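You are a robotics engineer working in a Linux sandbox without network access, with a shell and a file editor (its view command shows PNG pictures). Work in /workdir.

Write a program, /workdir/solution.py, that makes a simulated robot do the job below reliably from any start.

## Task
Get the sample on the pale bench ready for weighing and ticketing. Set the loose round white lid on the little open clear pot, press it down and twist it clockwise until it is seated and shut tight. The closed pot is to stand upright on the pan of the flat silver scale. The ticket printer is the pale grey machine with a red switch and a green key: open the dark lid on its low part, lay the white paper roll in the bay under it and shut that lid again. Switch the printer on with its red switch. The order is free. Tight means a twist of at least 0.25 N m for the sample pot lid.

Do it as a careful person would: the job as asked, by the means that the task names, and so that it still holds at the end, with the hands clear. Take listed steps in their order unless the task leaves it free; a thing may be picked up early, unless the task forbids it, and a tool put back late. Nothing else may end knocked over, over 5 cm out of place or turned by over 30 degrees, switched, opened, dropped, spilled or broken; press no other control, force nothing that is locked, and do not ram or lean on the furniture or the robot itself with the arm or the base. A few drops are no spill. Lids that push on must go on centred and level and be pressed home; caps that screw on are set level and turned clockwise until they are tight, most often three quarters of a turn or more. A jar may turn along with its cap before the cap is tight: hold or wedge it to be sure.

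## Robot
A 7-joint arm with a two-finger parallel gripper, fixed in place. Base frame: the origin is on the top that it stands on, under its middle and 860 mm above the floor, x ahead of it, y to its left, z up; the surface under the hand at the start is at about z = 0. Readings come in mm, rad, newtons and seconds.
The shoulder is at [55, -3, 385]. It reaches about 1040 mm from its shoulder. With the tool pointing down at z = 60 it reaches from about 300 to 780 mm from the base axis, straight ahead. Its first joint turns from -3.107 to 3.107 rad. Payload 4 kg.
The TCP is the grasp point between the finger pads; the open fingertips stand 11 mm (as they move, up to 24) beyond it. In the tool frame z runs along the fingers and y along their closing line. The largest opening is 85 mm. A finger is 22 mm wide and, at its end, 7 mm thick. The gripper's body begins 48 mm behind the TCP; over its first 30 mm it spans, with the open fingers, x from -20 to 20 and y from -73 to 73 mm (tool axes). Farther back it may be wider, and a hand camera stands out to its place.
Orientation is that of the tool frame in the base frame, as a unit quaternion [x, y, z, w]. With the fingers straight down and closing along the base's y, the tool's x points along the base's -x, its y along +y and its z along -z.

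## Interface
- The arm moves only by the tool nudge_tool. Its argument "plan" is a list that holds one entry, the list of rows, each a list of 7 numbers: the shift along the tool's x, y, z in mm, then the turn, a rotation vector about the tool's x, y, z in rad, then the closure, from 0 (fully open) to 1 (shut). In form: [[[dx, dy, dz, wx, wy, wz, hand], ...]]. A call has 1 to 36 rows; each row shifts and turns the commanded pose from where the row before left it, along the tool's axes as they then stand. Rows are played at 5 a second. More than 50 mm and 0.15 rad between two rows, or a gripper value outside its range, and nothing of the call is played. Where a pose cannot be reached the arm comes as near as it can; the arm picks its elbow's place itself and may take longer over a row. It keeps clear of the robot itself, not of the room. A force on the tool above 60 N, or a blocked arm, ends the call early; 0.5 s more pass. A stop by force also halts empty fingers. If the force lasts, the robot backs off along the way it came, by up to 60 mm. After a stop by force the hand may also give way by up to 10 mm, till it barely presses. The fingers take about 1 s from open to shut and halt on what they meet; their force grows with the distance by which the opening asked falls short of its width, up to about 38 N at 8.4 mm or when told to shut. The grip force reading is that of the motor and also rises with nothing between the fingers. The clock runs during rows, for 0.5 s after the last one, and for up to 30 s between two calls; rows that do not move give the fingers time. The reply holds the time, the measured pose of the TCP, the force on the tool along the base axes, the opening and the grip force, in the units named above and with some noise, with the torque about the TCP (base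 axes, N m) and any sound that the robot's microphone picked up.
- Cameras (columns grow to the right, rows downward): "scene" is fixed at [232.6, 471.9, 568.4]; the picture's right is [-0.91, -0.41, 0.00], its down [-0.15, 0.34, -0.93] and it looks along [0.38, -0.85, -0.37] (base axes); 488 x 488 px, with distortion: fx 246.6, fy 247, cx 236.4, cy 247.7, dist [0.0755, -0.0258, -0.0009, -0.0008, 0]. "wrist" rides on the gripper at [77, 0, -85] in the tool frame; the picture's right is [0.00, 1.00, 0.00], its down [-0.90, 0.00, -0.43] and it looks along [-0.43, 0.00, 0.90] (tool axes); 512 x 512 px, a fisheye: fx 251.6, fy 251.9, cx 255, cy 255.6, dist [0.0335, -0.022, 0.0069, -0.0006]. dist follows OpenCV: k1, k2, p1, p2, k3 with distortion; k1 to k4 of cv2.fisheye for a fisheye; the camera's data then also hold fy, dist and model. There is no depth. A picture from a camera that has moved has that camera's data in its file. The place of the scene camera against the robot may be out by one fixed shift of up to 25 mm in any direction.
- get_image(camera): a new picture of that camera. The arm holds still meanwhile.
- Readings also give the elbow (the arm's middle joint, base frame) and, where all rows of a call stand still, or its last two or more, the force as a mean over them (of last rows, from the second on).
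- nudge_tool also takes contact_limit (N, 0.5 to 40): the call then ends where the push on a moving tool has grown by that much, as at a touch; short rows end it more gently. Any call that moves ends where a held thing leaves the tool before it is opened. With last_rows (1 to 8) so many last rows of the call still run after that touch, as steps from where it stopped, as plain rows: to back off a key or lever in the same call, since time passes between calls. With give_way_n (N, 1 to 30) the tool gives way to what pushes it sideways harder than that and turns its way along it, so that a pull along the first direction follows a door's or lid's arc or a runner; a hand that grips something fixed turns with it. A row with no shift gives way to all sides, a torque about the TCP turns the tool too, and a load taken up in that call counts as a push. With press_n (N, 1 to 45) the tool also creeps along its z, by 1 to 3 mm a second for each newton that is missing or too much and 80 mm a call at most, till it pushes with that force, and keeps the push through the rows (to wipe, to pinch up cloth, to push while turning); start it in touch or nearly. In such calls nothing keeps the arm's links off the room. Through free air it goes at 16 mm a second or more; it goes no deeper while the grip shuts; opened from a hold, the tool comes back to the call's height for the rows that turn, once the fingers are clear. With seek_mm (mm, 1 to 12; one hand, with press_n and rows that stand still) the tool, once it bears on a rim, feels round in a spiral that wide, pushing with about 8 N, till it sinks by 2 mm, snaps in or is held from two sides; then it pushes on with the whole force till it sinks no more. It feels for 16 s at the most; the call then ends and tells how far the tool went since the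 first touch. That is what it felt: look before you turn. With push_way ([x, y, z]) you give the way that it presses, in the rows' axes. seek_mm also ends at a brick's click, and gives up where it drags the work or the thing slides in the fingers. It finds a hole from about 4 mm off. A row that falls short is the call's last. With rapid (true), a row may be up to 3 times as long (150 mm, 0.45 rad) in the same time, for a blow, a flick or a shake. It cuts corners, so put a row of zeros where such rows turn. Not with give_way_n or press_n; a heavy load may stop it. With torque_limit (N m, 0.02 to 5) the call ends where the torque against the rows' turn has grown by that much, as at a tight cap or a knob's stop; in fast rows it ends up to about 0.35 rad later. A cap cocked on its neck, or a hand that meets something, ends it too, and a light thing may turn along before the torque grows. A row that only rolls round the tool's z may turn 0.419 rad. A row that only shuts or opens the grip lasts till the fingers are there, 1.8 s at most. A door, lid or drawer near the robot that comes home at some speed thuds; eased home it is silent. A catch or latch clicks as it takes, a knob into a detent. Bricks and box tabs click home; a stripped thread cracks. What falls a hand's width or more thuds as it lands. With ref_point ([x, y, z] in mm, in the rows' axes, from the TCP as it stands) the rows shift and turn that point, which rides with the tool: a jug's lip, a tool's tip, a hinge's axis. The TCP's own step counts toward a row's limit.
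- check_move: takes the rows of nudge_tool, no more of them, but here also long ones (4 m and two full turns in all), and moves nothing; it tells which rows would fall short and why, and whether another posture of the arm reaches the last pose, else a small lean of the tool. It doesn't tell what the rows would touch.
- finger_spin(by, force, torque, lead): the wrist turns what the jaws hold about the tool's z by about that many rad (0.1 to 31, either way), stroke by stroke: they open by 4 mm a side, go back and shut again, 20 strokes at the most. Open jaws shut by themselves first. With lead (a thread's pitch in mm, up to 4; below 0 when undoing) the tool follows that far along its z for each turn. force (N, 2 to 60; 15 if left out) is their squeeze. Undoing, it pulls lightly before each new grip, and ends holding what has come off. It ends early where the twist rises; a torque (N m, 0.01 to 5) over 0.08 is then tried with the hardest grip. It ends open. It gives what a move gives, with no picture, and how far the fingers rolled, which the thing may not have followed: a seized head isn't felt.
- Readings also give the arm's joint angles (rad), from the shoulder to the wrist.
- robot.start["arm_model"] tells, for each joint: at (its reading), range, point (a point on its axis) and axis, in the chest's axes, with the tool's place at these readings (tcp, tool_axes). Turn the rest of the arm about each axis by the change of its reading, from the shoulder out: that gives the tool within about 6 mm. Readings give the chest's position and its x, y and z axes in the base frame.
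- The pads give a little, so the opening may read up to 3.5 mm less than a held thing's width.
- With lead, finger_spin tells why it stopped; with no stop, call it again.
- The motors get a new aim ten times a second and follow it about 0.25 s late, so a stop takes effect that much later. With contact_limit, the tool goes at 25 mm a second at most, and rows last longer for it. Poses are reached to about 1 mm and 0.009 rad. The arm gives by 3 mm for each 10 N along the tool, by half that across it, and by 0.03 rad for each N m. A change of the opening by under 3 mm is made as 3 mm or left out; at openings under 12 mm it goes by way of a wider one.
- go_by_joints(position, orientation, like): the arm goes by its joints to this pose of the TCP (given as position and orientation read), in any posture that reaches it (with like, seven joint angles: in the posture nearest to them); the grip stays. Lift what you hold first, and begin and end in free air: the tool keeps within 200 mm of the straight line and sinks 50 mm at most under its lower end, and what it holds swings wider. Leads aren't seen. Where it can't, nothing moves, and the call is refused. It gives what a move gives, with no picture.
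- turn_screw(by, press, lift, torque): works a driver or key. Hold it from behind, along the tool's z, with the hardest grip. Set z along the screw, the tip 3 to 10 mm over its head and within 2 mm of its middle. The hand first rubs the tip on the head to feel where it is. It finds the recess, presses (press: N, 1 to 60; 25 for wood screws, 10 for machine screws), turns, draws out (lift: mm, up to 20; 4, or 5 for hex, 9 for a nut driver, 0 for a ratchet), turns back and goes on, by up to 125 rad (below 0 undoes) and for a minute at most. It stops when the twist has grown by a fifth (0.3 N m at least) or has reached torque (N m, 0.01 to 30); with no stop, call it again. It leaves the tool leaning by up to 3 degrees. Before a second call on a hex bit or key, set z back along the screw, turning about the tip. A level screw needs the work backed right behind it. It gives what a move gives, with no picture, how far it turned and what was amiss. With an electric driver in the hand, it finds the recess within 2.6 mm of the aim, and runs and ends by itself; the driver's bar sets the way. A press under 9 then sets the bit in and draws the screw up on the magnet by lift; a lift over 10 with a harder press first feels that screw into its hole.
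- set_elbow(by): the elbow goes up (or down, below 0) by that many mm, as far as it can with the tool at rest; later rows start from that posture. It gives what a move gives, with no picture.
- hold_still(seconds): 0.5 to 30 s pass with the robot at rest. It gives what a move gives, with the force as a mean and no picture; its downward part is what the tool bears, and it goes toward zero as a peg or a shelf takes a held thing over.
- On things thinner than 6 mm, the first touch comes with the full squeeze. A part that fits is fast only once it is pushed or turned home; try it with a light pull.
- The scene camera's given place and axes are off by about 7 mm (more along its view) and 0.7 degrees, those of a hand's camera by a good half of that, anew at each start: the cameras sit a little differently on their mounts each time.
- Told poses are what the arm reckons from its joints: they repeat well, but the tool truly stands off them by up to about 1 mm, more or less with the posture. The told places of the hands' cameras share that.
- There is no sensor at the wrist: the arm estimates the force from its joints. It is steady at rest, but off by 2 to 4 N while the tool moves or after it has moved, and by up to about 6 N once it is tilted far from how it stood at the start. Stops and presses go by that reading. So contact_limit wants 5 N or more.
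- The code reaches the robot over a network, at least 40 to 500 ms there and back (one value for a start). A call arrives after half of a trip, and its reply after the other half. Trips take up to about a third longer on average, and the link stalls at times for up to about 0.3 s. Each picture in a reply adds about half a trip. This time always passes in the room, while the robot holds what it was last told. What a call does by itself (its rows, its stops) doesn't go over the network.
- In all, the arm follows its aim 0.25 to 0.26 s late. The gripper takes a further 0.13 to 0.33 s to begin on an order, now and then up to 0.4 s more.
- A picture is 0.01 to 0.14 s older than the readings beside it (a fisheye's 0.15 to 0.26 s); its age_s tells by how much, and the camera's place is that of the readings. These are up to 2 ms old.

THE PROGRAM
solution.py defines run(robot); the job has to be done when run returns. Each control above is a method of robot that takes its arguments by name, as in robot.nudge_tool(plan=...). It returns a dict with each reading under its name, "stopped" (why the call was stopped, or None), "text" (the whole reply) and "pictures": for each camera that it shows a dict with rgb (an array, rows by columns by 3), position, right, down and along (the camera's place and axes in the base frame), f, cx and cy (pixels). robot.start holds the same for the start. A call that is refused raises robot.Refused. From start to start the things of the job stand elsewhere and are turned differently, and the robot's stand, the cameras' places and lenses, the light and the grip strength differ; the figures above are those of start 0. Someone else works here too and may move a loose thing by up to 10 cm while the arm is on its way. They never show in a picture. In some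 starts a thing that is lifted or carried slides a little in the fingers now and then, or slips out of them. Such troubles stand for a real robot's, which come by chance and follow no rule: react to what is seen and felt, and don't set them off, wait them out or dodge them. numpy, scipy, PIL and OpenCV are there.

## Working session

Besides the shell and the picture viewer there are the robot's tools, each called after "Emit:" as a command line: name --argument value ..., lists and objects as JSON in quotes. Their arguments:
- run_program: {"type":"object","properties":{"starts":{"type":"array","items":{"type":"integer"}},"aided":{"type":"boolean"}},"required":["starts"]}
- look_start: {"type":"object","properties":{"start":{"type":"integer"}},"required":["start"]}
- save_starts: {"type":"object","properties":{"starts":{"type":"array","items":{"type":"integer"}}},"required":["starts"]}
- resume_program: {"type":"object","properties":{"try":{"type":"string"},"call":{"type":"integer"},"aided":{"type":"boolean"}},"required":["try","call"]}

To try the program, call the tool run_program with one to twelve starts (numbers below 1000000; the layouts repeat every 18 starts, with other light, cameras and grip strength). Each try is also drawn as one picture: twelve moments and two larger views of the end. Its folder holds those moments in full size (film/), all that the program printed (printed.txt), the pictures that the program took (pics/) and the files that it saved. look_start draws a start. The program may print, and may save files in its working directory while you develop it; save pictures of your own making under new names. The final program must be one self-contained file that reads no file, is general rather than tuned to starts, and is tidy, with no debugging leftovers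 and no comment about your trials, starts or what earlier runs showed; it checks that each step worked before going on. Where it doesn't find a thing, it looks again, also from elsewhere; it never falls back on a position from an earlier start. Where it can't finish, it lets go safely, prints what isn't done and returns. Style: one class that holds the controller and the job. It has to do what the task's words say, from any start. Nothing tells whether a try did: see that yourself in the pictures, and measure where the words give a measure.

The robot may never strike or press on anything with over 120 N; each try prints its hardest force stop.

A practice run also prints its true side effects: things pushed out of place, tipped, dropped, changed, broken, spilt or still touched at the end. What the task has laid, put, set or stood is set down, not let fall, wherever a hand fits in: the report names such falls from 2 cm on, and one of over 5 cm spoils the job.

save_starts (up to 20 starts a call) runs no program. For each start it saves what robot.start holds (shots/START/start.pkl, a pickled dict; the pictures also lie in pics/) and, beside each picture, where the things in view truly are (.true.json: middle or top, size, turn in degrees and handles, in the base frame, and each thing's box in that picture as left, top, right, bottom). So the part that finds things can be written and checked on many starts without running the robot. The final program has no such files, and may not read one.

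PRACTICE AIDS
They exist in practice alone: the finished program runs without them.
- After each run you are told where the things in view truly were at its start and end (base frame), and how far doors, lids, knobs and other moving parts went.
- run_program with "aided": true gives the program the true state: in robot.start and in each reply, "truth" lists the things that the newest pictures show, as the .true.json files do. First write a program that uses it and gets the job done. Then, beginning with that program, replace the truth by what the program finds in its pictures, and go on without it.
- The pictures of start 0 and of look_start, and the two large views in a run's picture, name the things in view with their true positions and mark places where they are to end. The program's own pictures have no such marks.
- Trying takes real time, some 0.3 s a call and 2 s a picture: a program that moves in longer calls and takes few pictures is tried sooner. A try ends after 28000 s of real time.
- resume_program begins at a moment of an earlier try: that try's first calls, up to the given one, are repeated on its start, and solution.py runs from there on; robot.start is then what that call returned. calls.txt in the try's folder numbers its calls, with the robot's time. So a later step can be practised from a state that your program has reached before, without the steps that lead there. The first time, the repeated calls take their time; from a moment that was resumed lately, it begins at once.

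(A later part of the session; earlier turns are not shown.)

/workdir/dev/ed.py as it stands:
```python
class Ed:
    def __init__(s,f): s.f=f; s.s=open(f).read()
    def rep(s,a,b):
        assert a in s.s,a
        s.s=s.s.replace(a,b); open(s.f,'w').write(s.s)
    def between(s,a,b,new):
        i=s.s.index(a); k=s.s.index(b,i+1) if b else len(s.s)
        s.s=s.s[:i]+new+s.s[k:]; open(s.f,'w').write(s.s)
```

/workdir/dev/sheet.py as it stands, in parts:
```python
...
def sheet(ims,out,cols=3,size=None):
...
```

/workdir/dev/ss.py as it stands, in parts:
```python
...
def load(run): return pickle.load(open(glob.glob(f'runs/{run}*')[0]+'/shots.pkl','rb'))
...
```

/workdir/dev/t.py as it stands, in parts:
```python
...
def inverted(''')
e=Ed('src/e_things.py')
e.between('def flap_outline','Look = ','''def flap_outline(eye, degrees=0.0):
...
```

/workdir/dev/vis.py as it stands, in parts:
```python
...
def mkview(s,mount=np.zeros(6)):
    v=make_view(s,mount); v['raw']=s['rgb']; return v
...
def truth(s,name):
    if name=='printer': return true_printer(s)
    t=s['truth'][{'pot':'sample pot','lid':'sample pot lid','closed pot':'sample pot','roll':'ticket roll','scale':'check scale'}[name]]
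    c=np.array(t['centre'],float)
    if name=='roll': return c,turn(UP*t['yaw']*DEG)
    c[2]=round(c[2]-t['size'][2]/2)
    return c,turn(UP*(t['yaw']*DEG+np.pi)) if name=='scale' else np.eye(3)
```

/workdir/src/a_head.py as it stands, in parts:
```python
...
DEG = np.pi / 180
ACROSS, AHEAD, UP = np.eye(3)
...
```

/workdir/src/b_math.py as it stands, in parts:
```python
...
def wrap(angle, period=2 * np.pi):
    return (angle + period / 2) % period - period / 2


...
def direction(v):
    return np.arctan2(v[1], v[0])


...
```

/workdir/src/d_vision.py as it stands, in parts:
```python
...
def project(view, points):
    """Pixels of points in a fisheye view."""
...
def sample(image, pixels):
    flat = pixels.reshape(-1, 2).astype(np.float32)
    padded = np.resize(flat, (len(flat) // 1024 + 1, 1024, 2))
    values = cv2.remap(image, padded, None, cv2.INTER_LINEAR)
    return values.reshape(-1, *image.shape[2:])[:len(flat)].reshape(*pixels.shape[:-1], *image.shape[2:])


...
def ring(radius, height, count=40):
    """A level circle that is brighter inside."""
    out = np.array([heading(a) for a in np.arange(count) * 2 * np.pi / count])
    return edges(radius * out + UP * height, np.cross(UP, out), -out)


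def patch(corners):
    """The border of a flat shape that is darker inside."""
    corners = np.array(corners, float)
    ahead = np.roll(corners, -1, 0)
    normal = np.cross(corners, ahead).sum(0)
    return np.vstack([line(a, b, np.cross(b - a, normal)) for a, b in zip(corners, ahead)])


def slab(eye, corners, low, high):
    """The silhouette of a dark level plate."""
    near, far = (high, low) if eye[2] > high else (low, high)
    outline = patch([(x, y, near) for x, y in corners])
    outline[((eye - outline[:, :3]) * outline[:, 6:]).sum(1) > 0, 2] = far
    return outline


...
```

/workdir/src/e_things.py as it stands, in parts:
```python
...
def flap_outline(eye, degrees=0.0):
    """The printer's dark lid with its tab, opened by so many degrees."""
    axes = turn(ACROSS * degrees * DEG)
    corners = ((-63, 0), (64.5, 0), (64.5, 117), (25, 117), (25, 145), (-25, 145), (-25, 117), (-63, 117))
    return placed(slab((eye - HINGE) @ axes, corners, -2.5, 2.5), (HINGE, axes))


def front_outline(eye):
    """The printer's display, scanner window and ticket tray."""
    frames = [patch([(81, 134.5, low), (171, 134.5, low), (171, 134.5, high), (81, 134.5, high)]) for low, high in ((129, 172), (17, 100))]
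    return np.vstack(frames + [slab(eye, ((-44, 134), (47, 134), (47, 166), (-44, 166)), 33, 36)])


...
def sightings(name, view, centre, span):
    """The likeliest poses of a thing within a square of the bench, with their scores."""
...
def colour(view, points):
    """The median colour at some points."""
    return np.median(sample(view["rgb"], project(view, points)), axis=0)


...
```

View /workdir/start0/pics/000_scene.png

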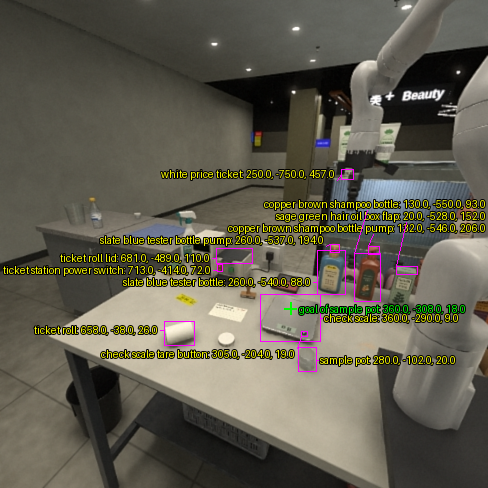

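```bash
cd /workdir && cat dev/ss.py dev/sheet.py dev/lay.py; python3 dev/lay.py 2>&1 | head -30; python3 - <<'E'
exec(open('dev/vis.py').read())
S=load('021_start19'); print([(s['name'],s['by']) for s in S])
sheet([s['rgb'] for s in S[:6]],'dev/s.png',3)
E
```

```text
import sys,pickle,glob,cv2,numpy as np
sys.path.insert(0,'dev')
from sheet import sheet
def load(run): return pickle.load(open(glob.glob(f'runs/{run}*')[0]+'/shots.pkl','rb'))
if __name__=='__main__':
    S=load(sys.argv[1]); idx=eval(sys.argv[2]); cols=int(sys.argv[3]); size=int(sys.argv[4])
    ims=[]
    for i in idx:
        if i>=len(S): continue
        im=cv2.resize(S[i]['rgb'],(size,size),interpolation=cv2.INTER_AREA if size<512 else cv2.INTER_CUBIC)
        cv2.putText(im,f"{i}:{S[i]['name']}",(3,14),0,0.5,(255,255,0),1); ims.append(im)
    sheet(ims,'dev/s.png',cols)
import sys, pickle, numpy as np, cv2, glob
from PIL import Image
def sheet(ims,out,cols=3,size=None):
    if size: ims=[np.array(Image.fromarray(i).resize((size,int(size*i.shape[0]/i.shape[1])),Image.LANCZOS)) for i in ims]
    h=max(i.shape[0] for i in ims); w=max(i.shape[1] for i in ims)
    rows=(len(ims)+cols-1)//cols
    S=np.zeros((rows*h,cols*w,3),np.uint8)
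    for k,i in enumerate(ims):
        if i.ndim==2: i=np.dstack([i]*3)
        S[k//cols*h:k//cols*h+i.shape[0],k%cols*w:k%cols*w+i.shape[1]]=i
    Image.fromarray(S).save(out)
if __name__=='__main__':
    run=glob.glob(f'runs/{sys.argv[1]}_*')[0]
    fs=sorted(glob.glob(run+'/pics/*.png'))
    idx=eval(sys.argv[2]); cols=int(sys.argv[3]); size=int(sys.argv[4])
    crop=eval(sys.argv[5]) if len(sys.argv)>5 else None
    ims=[]
    for i in idx:
        if i>=len(fs): continue
        im=Image.open(fs[i]).convert('RGB')
        if crop: im=im.crop(crop)
        im=np.array(im.resize((size,int(size*im.size[1]/im.size[0])),Image.LANCZOS))
        cv2.putText(im,f'{i}:'+fs[i].split('/')[-1][:-4],(3,14),0,0.5,(255,255,0),1)
        ims.append(im)
    print(len(fs))
    sheet(ims,'dev/s.png',cols)
import json,pickle,numpy as np,glob
for n in range(18):
    st=pickle.load(open(f'shots/{n}/start.pkl','rb'))
    T={}
    for f in glob.glob(f'shots/{n}/pics/*.true.json'):
        for t in json.load(open(f))['things']: T[t['name']]=t
    J=np.array(st['arm_model']['point'])+st['chest position']; sh=J[0,:2]
    t=T['ticket roll lid']; u=np.array(t['axis']); a=np.round(np.arctan2(u[1],u[0])/(np.pi/4))*np.pi/4; u=np.array([np.cos(a),np.sin(a)]); v=np.array([-u[1],u[0]])
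    o=np.array(t['pivot'][:2])-60*u
    P=lambda a,b:o+a*u+b*v
    pol=lambda p:'%4d@%4d'%(np.hypot(*(np.array(p[:2])-sh)),np.degrees(np.arctan2(p[1]-sh[1],p[0]-sh[0])))
    inP=lambda p:'(%4d,%4d)'%((np.array(p[:2])-o)@u,(np.array(p[:2])-o)@v)
    r=T['ticket roll']
    print('%2d'%n,'sh',sh.round(),inP(sh),'pot',pol(T['sample pot']['centre']),inP(T['sample pot']['centre']),'lid',pol(P(-160,463)),'pan',pol(P(-320,245)),'bay',pol(P(2,56)),'u',int(np.degrees(a)),'roll',pol(r['centre']),inP(r['centre']),int(r['yaw']),'tcp',np.round(st['position']))
 0 sh [60. -0.] (-619, 552) pot  242@ -24 (-400, 451) lid  468@ -11 pan  429@ -45 bay  796@ -38 u 0 roll  599@  -3 ( -22, 515) 48 tcp [ 232. -363.  403.]
 1 sh [60.  0.] (-670, 503) pot  522@   4 (-149, 541) lid  511@  -4 pan  434@ -36 bay  807@ -33 u 0 roll  634@  -6 ( -40, 427) 152 tcp [ 404. -304.  416.]
 2 sh [60.  0.] (-619, 503) pot  331@  14 (-299, 588) lid  461@  -4 pan  395@ -40 bay  765@ -35 u 0 roll  618@   0 (  -1, 502) -174 tcp [ 208. -410.  433.]
 3 sh [60.  0.] (-670, 503) pot  255@  32 (-455, 640) lid  511@  -4 pan  434@ -36 bay  807@ -33 u 0 roll  723@  -2 (  53, 470) 55 tcp [449. 145. 462.]
 4 sh [60. -0.] (-620, 502) pot  286@   2 (-334, 513) lid  462@  -4 pan  395@ -40 bay  766@ -35 u 0 roll  569@  11 ( -62, 614) -103 tcp [ 266. -402.  396.]
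 5 sh [60.  0.] (-670, 503) pot  369@ -12 (-309, 426) lid  511@  -4 pan  434@ -36 bay  807@ -33 u 0 roll  833@   0 ( 163, 493) -74 tcp [ 316. -334.  466.]
 6 sh [60.  0.] (-620, 503) pot  349@ -11 (-277, 436) lid  461@  -4 pan  395@ -40 bay  766@ -35 u 0 roll  682@   7 (  57, 590) 117 tcp [ 489. -238.  384.]
 7 sh [60.  0.] (-620, 503) pot  258@  32 (-403, 643) lid  461@  -4 pan  395@ -40 bay  765@ -35 u 0 roll  623@  -2 (   3, 480) 53 tcp [ 331. -313.  408.]
 8 sh [60.  0.] (-587, 510) pot  498@  52 ( -93, 573) lid  430@  38 pan  377@   0 bay  744@   7 u 45 roll  729@  37 ( 135, 416) -106 tcp [471. 271. 424.]
 9 sh [60. -0.] (-688, 595) pot  272@ -66 (-434, 494) lid  544@ -59 pan  508@ -88 bay  875@ -83 u -45 roll  806@ -45 ( 118, 587) 15 tcp [ 392. -240.  432.]
10 sh [60. -0.] (-638, 460) pot  257@  61 (-391, 533) lid  478@  45 pan  384@  10 bay  757@  12 u 45 roll  716@  58 (  57, 630) -153 tcp [429. 308. 394.]
11 sh [60. -0.] (-620, 502) pot  380@  -7 (-243, 452) lid  461@  -4 pan  395@ -40 bay  765@ -35 u 0 roll  613@   5 ( -10, 565) -110 tcp [503. 206. 429.]
12 sh [60.  0.] ( 160, 503) pot  634@  -1 (-474, 515) lid  322@   7 pan  545@  28 bay  474@  70 u 180 roll  269@ -13 (-102, 564) 171 tcp [431.  88. 474.]
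13 sh [60.  0.] (-637, 460) pot  236@  38 (-402, 435) lid  477@  45 pan  383@  10 bay  756@  12 u 45 roll  708@  43 (  69, 442) -6 tcp [496. 223. 430.]
14 sh [60. -0.] (-670, 502) pot  361@  14 (-320, 591) lid  511@  -4 pan  434@ -36 bay  807@ -33 u 0 roll  866@  -3 ( 195, 454) -127 tcp [521. 135. 430.]
15 sh [60.  0.] (-620, 503) pot  346@  19 (-294, 621) lid  461@  -4 pan  395@ -40 bay  765@ -35 u 0 roll  854@  -1 ( 234, 487) -84 tcp [514. 177. 422.]
16 sh [60.  0.] (-620, 503) pot  371@   9 (-254, 564) lid  461@  -4 pan  395@ -40 bay  765@ -35 u 0 roll  555@   4 ( -66, 546) -102 tcp [ 426. -338.  420.]
17 sh [60.  0.] (-638, 545) pot  248@ -53 (-392, 507) lid  485@ -54 pan  437@ -88 bay  805@ -82 u -45 roll  705@ -43 (  67, 562) -171 tcp [ -32. -375.  456.]
[('survey', 'place_of'), ('survey', 'place_of'), ('survey', 'place_of'), ('survey', 'place_of'), ('survey', 'place_of'), ('survey', 'place_of'), ('calibrate', 'work'), ('calibrate', 'work'), ('calibrate', 'work'), ('calibrate', 'work'), ('calibrate', 'work'), ('look_at_printer', 'open_printer'), ('look_at_printer', 'open_printer'), ('roll', 'lay_roll'), ('lay_roll', 'load_printer'), ('look_at_printer', 'load_printer'), ('look_at_printer', 'shut_printer'), ('look_at_printer', 'switch_on'), ('look_at_printer', 'switch_on'), ('look_at_printer', 'switch_on'), ('lid', 'screw_on_lid'), ('pot', 'screw_on_lid'), ('closed pot', 'tighten_lid'), ('scale', 'weigh_pot'), ('closed pot', 'weigh_pot'), ('closed pot', 'weigh_pot')]
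```

View /workdir/dev/s.png

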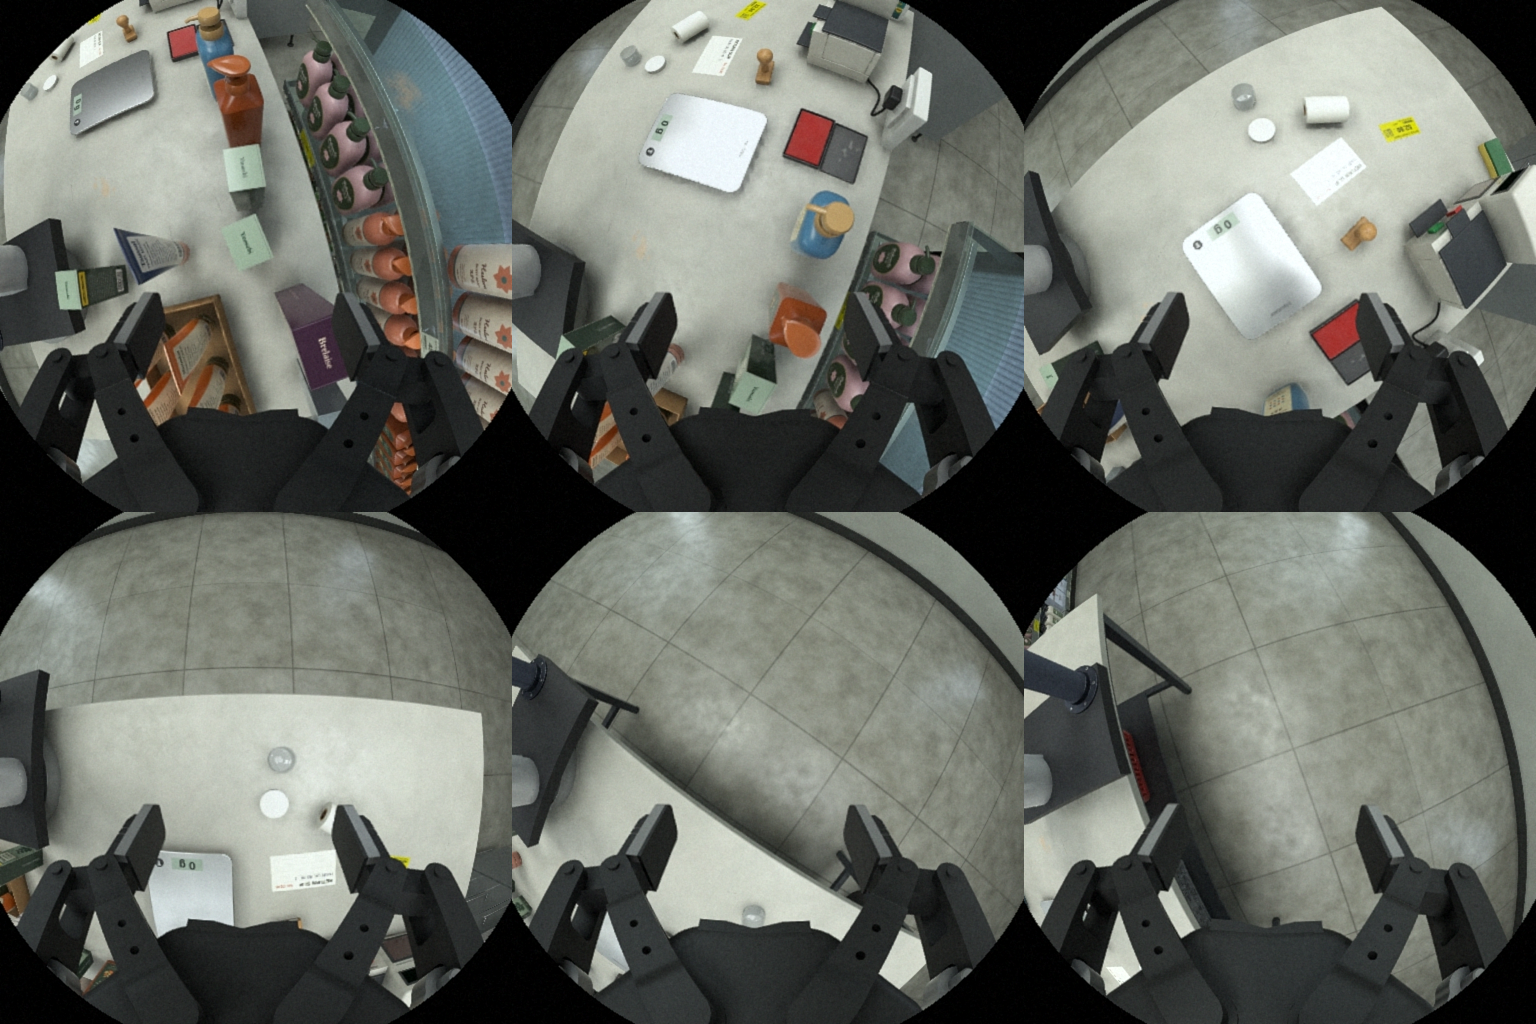

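```bash
cd /workdir && PYTHONPATH=dev python3 - <<'E'
from ed import Ed
e=Ed('src/e_things.py')
e.rep('''    corners = ((-63, 0), (64.5, 0), (64.5, 117), (25, 117), (25, 145), (-25, 145), (-25, 117), (-63, 117))''','''    corners = ((-62.5, 1.5), (65, 1.5), (65, 117), (25, 117), (25, 145), (-25, 145), (-25, 117), (-62.5, 117))''')
e.rep('''    frames = [patch([(81, 134.5, low), (171, 134.5, low), (171, 134.5, high), (81, 134.5, high)]) for low, high in ((129, 172), (17, 100))]
    return np.vstack(frames + [slab(eye, ((-44, 134), (47, 134), (47, 166), (-44, 166)), 33, 36)])''','''    frames = [patch([(80, 134.5, low), (172, 134.5, low), (172, 134.5, high), (80, 134.5, high)]) for low, high in ((130.5, 174), (14, 103))]
    return np.vstack(frames + [slab(eye, ((-43, 133), (48, 133), (48, 165), (-43, 165)), 33, 36)])''')
E
python3 dev/t5.py | cut -c1-200
cat > dev/t6.py <<'E'
exec(open('dev/vis.py').read())
name=sys.argv[1]; G=[];B=[]
for r in sys.argv[2:]:
    S=load(r); V=[s for s in S if s['name']=='survey'][:6]; T=truth(V[-1],name)
    for s in V:
        v=mkview(s)
        for sc,su,p in sightings(name,v,v['eye'],1000):
            e=np.linalg.norm((p[0]-T[0])[:2]); a=wrap(direction(p[1][:,0])-direction(T[1][:,0]),np.pi if name=='roll' else 2*np.pi)/DEG
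            h={'roll':52,'lid':12,'pot':20}[name]
            ins=colour(v,p[0]+np.outer(np.linspace(-15,15,9)*(2 if name=='roll' else 1),p[1][:,0])+UP*h)
            ar=sample(v['rgb'],project(v,ring(65,0)[:,:3]+p[0])); out=np.median(ar,0)
            ref=np.percentile(v['grey'][v['clear']>0],90)
            row=(round(sc*100),round(su*100),round(e),ins.round().astype(int).tolist(),out.round().astype(int).tolist(),round(ref),p[0][:2].round().tolist())
            if su>0.55: (G if e<25 and abs(a)<20 else B).append(row)
for k,L in(('good',G),('bad',B)):
    print(k)
    for x in sorted(L,reverse=True)[:14]: print('  ',*x)
E
python3 dev/t6.py roll 021_start19 021_start21 021_start23 021_start26 021_start30
```

```text
start30 0/0 s93 (-0.7 -0.1 0.0) | 105/104 s89 (-0.9 0.3 -0.0)
start19 0/0 s95 (-0.1 0.1 -0.3) | 104/104 s94 (-0.5 0.3 -0.3) | 104/104 s95 (0.4 0.1 -0.4) | 0/0 s95 (-0.0 0.5 -0.0) | 0/0 s95 (0.2 0.5 -0.0)
start21 0/0 s95 (0.6 -0.6 -0.3) | 105/104 s92 (0.1 0.7 -0.3) | 105/104 s94 (0.0 0.2 -0.3) | 0/0 s92 (-0.3 -0.4 -0.1) | 0/0 s93 (-0.6 -0.7 -0.1)
start23 0/0 s92 (-0.1 -0.3 -0.3) | 104/104 s90 (-0.1 -0.1 -0.4) | 104/104 s92 (-0.3 -0.5 -0.4) | 0/0 s96 (-0.7 -0.3 -0.1) | 0/0 s91 (-0.2 0.3 -0.1)
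start26 0/0 s94 (-0.5 -0.0 -0.2) | 104/104 s88 (-0.1 -0.0 -0.4) | 103/104 s92 (-0.5 -0.5 -0.3) | 0/0 s97 (-0.3 -0.3 -0.1) | 0/0 s96 (0.1 -0.0 -0.1)
start13 0/0 s92 (0.4 -0.2 0.2) | 106/105 s82 (0.6 2.2 0.2) | 104/105 s82 (1.2 0.3 -0.1) | 104/105 s81 (1.2 0.3 -0.1) | 106/105 s84 (0.3 1.7 0.3)
start14 0/0 s89 (0.3 1.0 0.1) | 105/104 s85 (-0.2 1.5 0.1) | 104/104 s80 (0.7 0.0 -0.0) | 105/105 s81 (0.8 0.7 -0.2) | 105/105 s89 (0.7 1.3 0.1)
('front', 'z', np.float64(130.5), -1, -1) 660 [-1.3  0.1  1.6] 0.45
('front', 'x', np.float64(172.0), -1, 1) 924 [-2.2 -0.3  1.6] 0.2
('front', 'z', np.float64(174.0), -1, 1) 660 [-1.   0.   1.1] 0.31
('front', 'x', np.float64(80.0), -1, -1) 924 [-0.7  0.4  1.5] 0.29
('front', 'z', np.float64(14.0), -1, -1) 660 [-1.5  0.2  2.6] 0.08
('front', 'z', np.float64(103.0), -1, 1) 660 [-1.5 -0.   1.4] 0.28
('front', 'y', np.float64(133.0), 36, -1) 660 [-0.7  0.   1. ] 0.15
('front', 'x', np.float64(48.0), 36, 1) 220 [-0.3  0.1  0.5] 0.19
('front', 'y', np.float64(165.0), 33, 1) 615 [-0.1  0.2  0.7] 0.18
('front', 'x', np.float64(-43.0), 33, -1) 200 [-0.4  0.   0.4] 0.14
('flap', 'y', np.float64(1.5), 112, -1) 567 [-0.5  0.1  0.6] 0.21
('flap', 'x', np.float64(65.0), 112, 1) 513 [-0.3  0.1  0.5] 0.14
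('flap', 'y', np.float64(117.0), 108, 1) 324 [-0.2  0.2  0.6] 0.3
('flap', 'x', np.float64(25.0), 112, 1) 108 [-0.8 -0.4  0. ] 0.22
('flap', 'y', np.float64(145.0), 108, 1) 216 [-0.7 -0.2  0.2] 0.15
('flap', 'x', np.float64(-25.0), 108, -1) 108 [-0.4  0.1  0.6] 0.19
('flap', 'x', np.float64(-62.5), 112, -1) 513 [-0.4 -0.   0.6] 0.27
('front', 'y', np.float64(165.0), 36, 1) 45 [0.6 0.8 0.9] 0.2
('front', 'x', np.float64(-43.0), 36, -1) 20 [0.4 0.7 1.2] 0.15
good
   77 74 1 [253, 255, 254] [218, 218, 208] 218 [638.0, 444.0]
   77 67 4 [241, 240, 227] [195, 193, 178] 200 [319.0, -64.0]
   75 87 6 [248, 247, 236] [194, 192, 176] 198 [325.0, -67.0]
   73 86 6 [254, 255, 254] [229, 236, 225] 241 [896.0, -5.0]
   71 67 3 [236, 245, 245] [192, 198, 190] 202 [782.0, -30.0]
   70 85 9 [247, 254, 252] [207, 213, 200] 214 [691.0, -67.0]
   70 72 5 [253, 254, 253] [215, 215, 204] 221 [643.0, 442.0]
   67 89 3 [244, 254, 254] [206, 213, 204] 217 [890.0, -9.0]
   65 80 15 [236, 244, 240] [191, 195, 182] 194 [700.0, -65.0]
   62 86 5 [244, 243, 231] [191, 189, 173] 203 [321.0, -66.0]
   62 86 4 [244, 243, 231] [191, 189, 173] 203 [321.0, -65.0]
   53 83 8 [255, 255, 255] [210, 217, 209] 220 [776.0, -29.0]
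bad
   91 63 782 [175, 202, 179] [62, 67, 62] 202 [1.0, -70.0]
   90 79 901 [162, 189, 166] [59, 64, 59] 191 [-6.0, -65.0]
   90 63 689 [155, 177, 156] [54, 59, 54] 186 [1.0, -67.0]
   79 64 1184 [152, 155, 149] [90, 86, 80] 184 [192.0, -651.0]
   77 82 1299 [129, 139, 143] [97, 90, 84] 184 [215.0, -783.0]
   77 60 933 [154, 172, 150] [116, 119, 104] 184 [392.0, -455.0]
   72 88 827 [136, 141, 142] [63, 67, 68] 202 [-35.0, 88.0]
   68 58 389 [173, 169, 156] [106, 104, 93] 151 [-59.0, -141.0]
   66 62 804 [136, 114, 105] [83, 81, 69] 198 [675.0, 662.0]
   65 79 743 [196, 194, 186] [103, 125, 122] 211 [-146.0, 516.0]
   65 63 560 [248, 250, 246] [157, 157, 150] 213 [915.0, -42.0]
   65 61 639 [230, 241, 237] [135, 140, 136] 211 [727.0, -627.0]
   65 55 994 [108, 111, 101] [63, 68, 65] 158 [-71.0, 233.0]
   64 62 1319 [139, 134, 116] [75, 75, 75] 186 [-318.0, -926.0]
```

```bash
cd /workdir && python3 - <<'E'
exec(open('dev/vis.py').read())
ims=[]
for r in ('021_start19','021_start21','021_start23','021_start26'):
    S=load(r)
    for nm in ('pot','lay_roll'):
        s=[s for s in S if s['name']==nm][-1]; ims.append(cv2.resize(s['rgb'][130:450,96:416],(384,384),interpolation=cv2.INTER_CUBIC))
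    L=[s for s in S if s['name']=='look_at_printer']
    s=[s for s in L if s['by']=='load_printer'][-1]; ims.append(cv2.resize(s['rgb'][40:360,96:416],(384,384),interpolation=cv2.INTER_CUBIC))
    s=L[-1]; ims.append(cv2.resize(s['rgb'][0:320,40:360],(384,384),interpolation=cv2.INTER_CUBIC))
sheet(ims[:12],'dev/s.png',4)
E
```

```text
(no output)
```

View /workdir/dev/s.png

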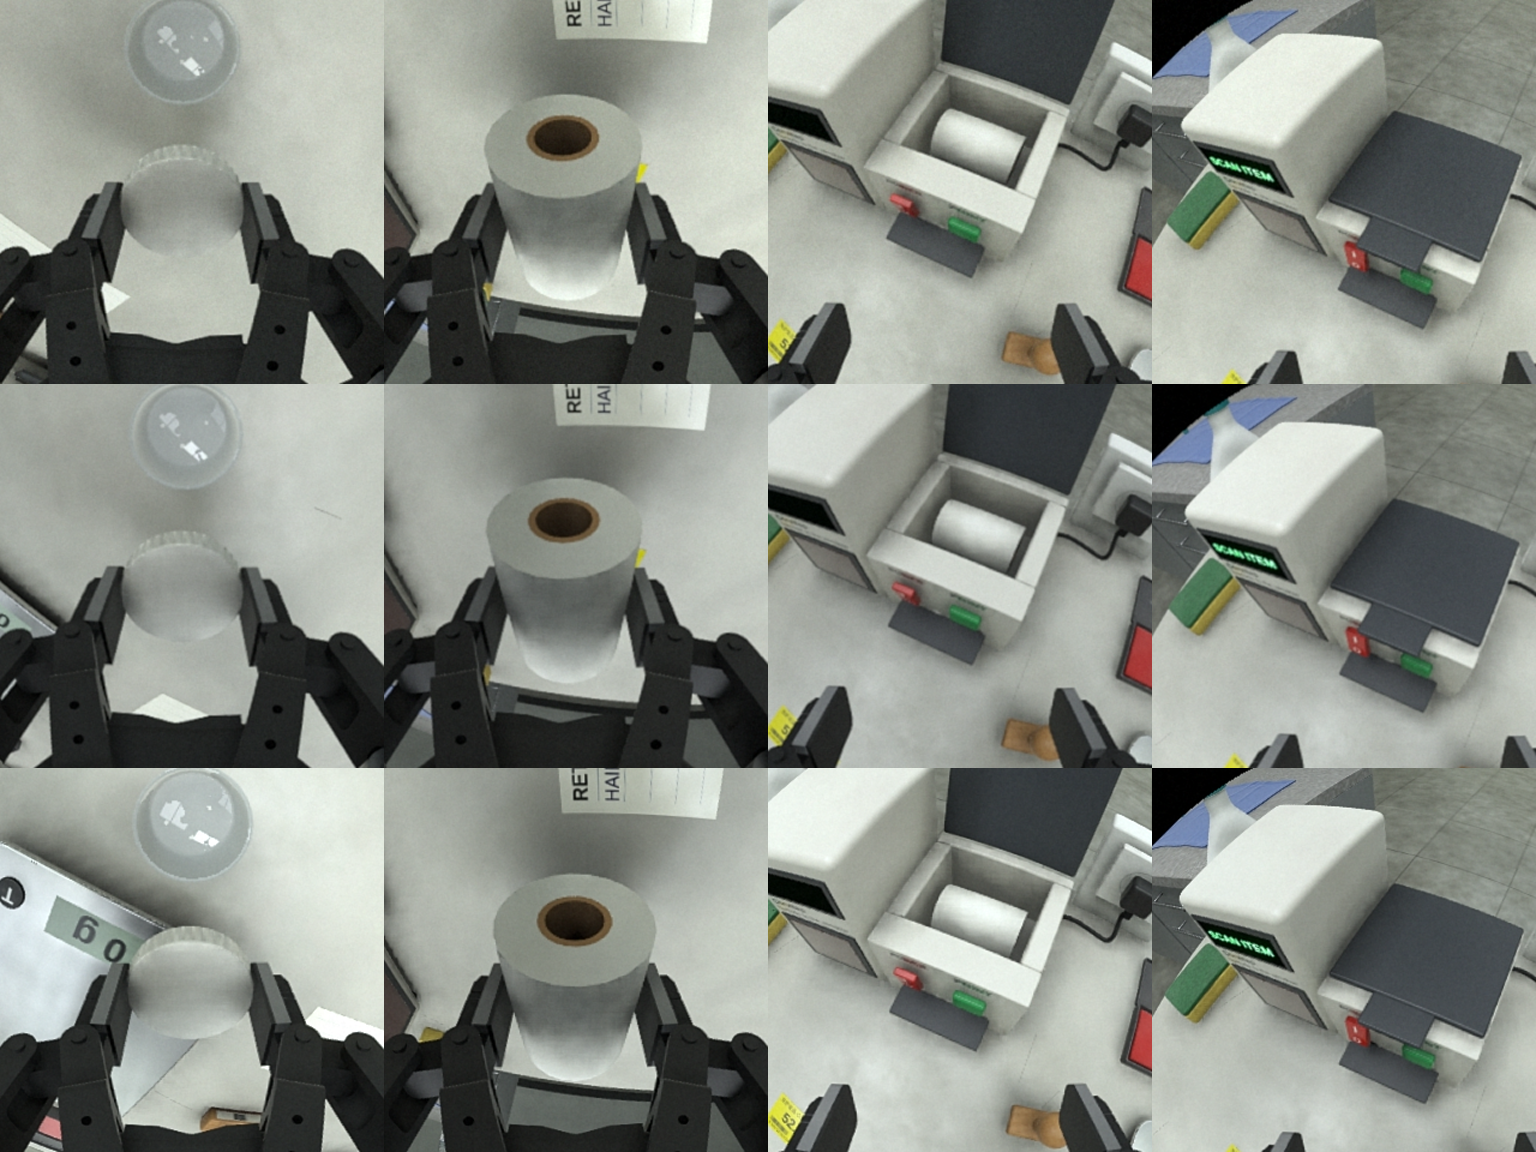

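```bash
cd /workdir && python3 - <<'E'
exec(open('dev/vis.py').read())
ims=[]
for r in ('021_start19','021_start21','021_start23','020_start13','020_start14'):
    S=load(r)
    L=[s for s in S if s['name']=='closed pot']
    for s in (L[0],L[-1]): ims.append(cv2.resize(s['rgb'][110:370,126:386],(300,300),interpolation=cv2.INTER_CUBIC))
    s=[s for s in S if s['name']=='scale'][-1]; ims.append(cv2.resize(s['rgb'][40:440,56:456],(300,300),interpolation=cv2.INTER_AREA))
sheet([ims[i] for i in (0,3,6,9,12,1,4,7,10,13,2,5,8,11,14)],'dev/s.png',5)
E
```

```text
(no output)
```

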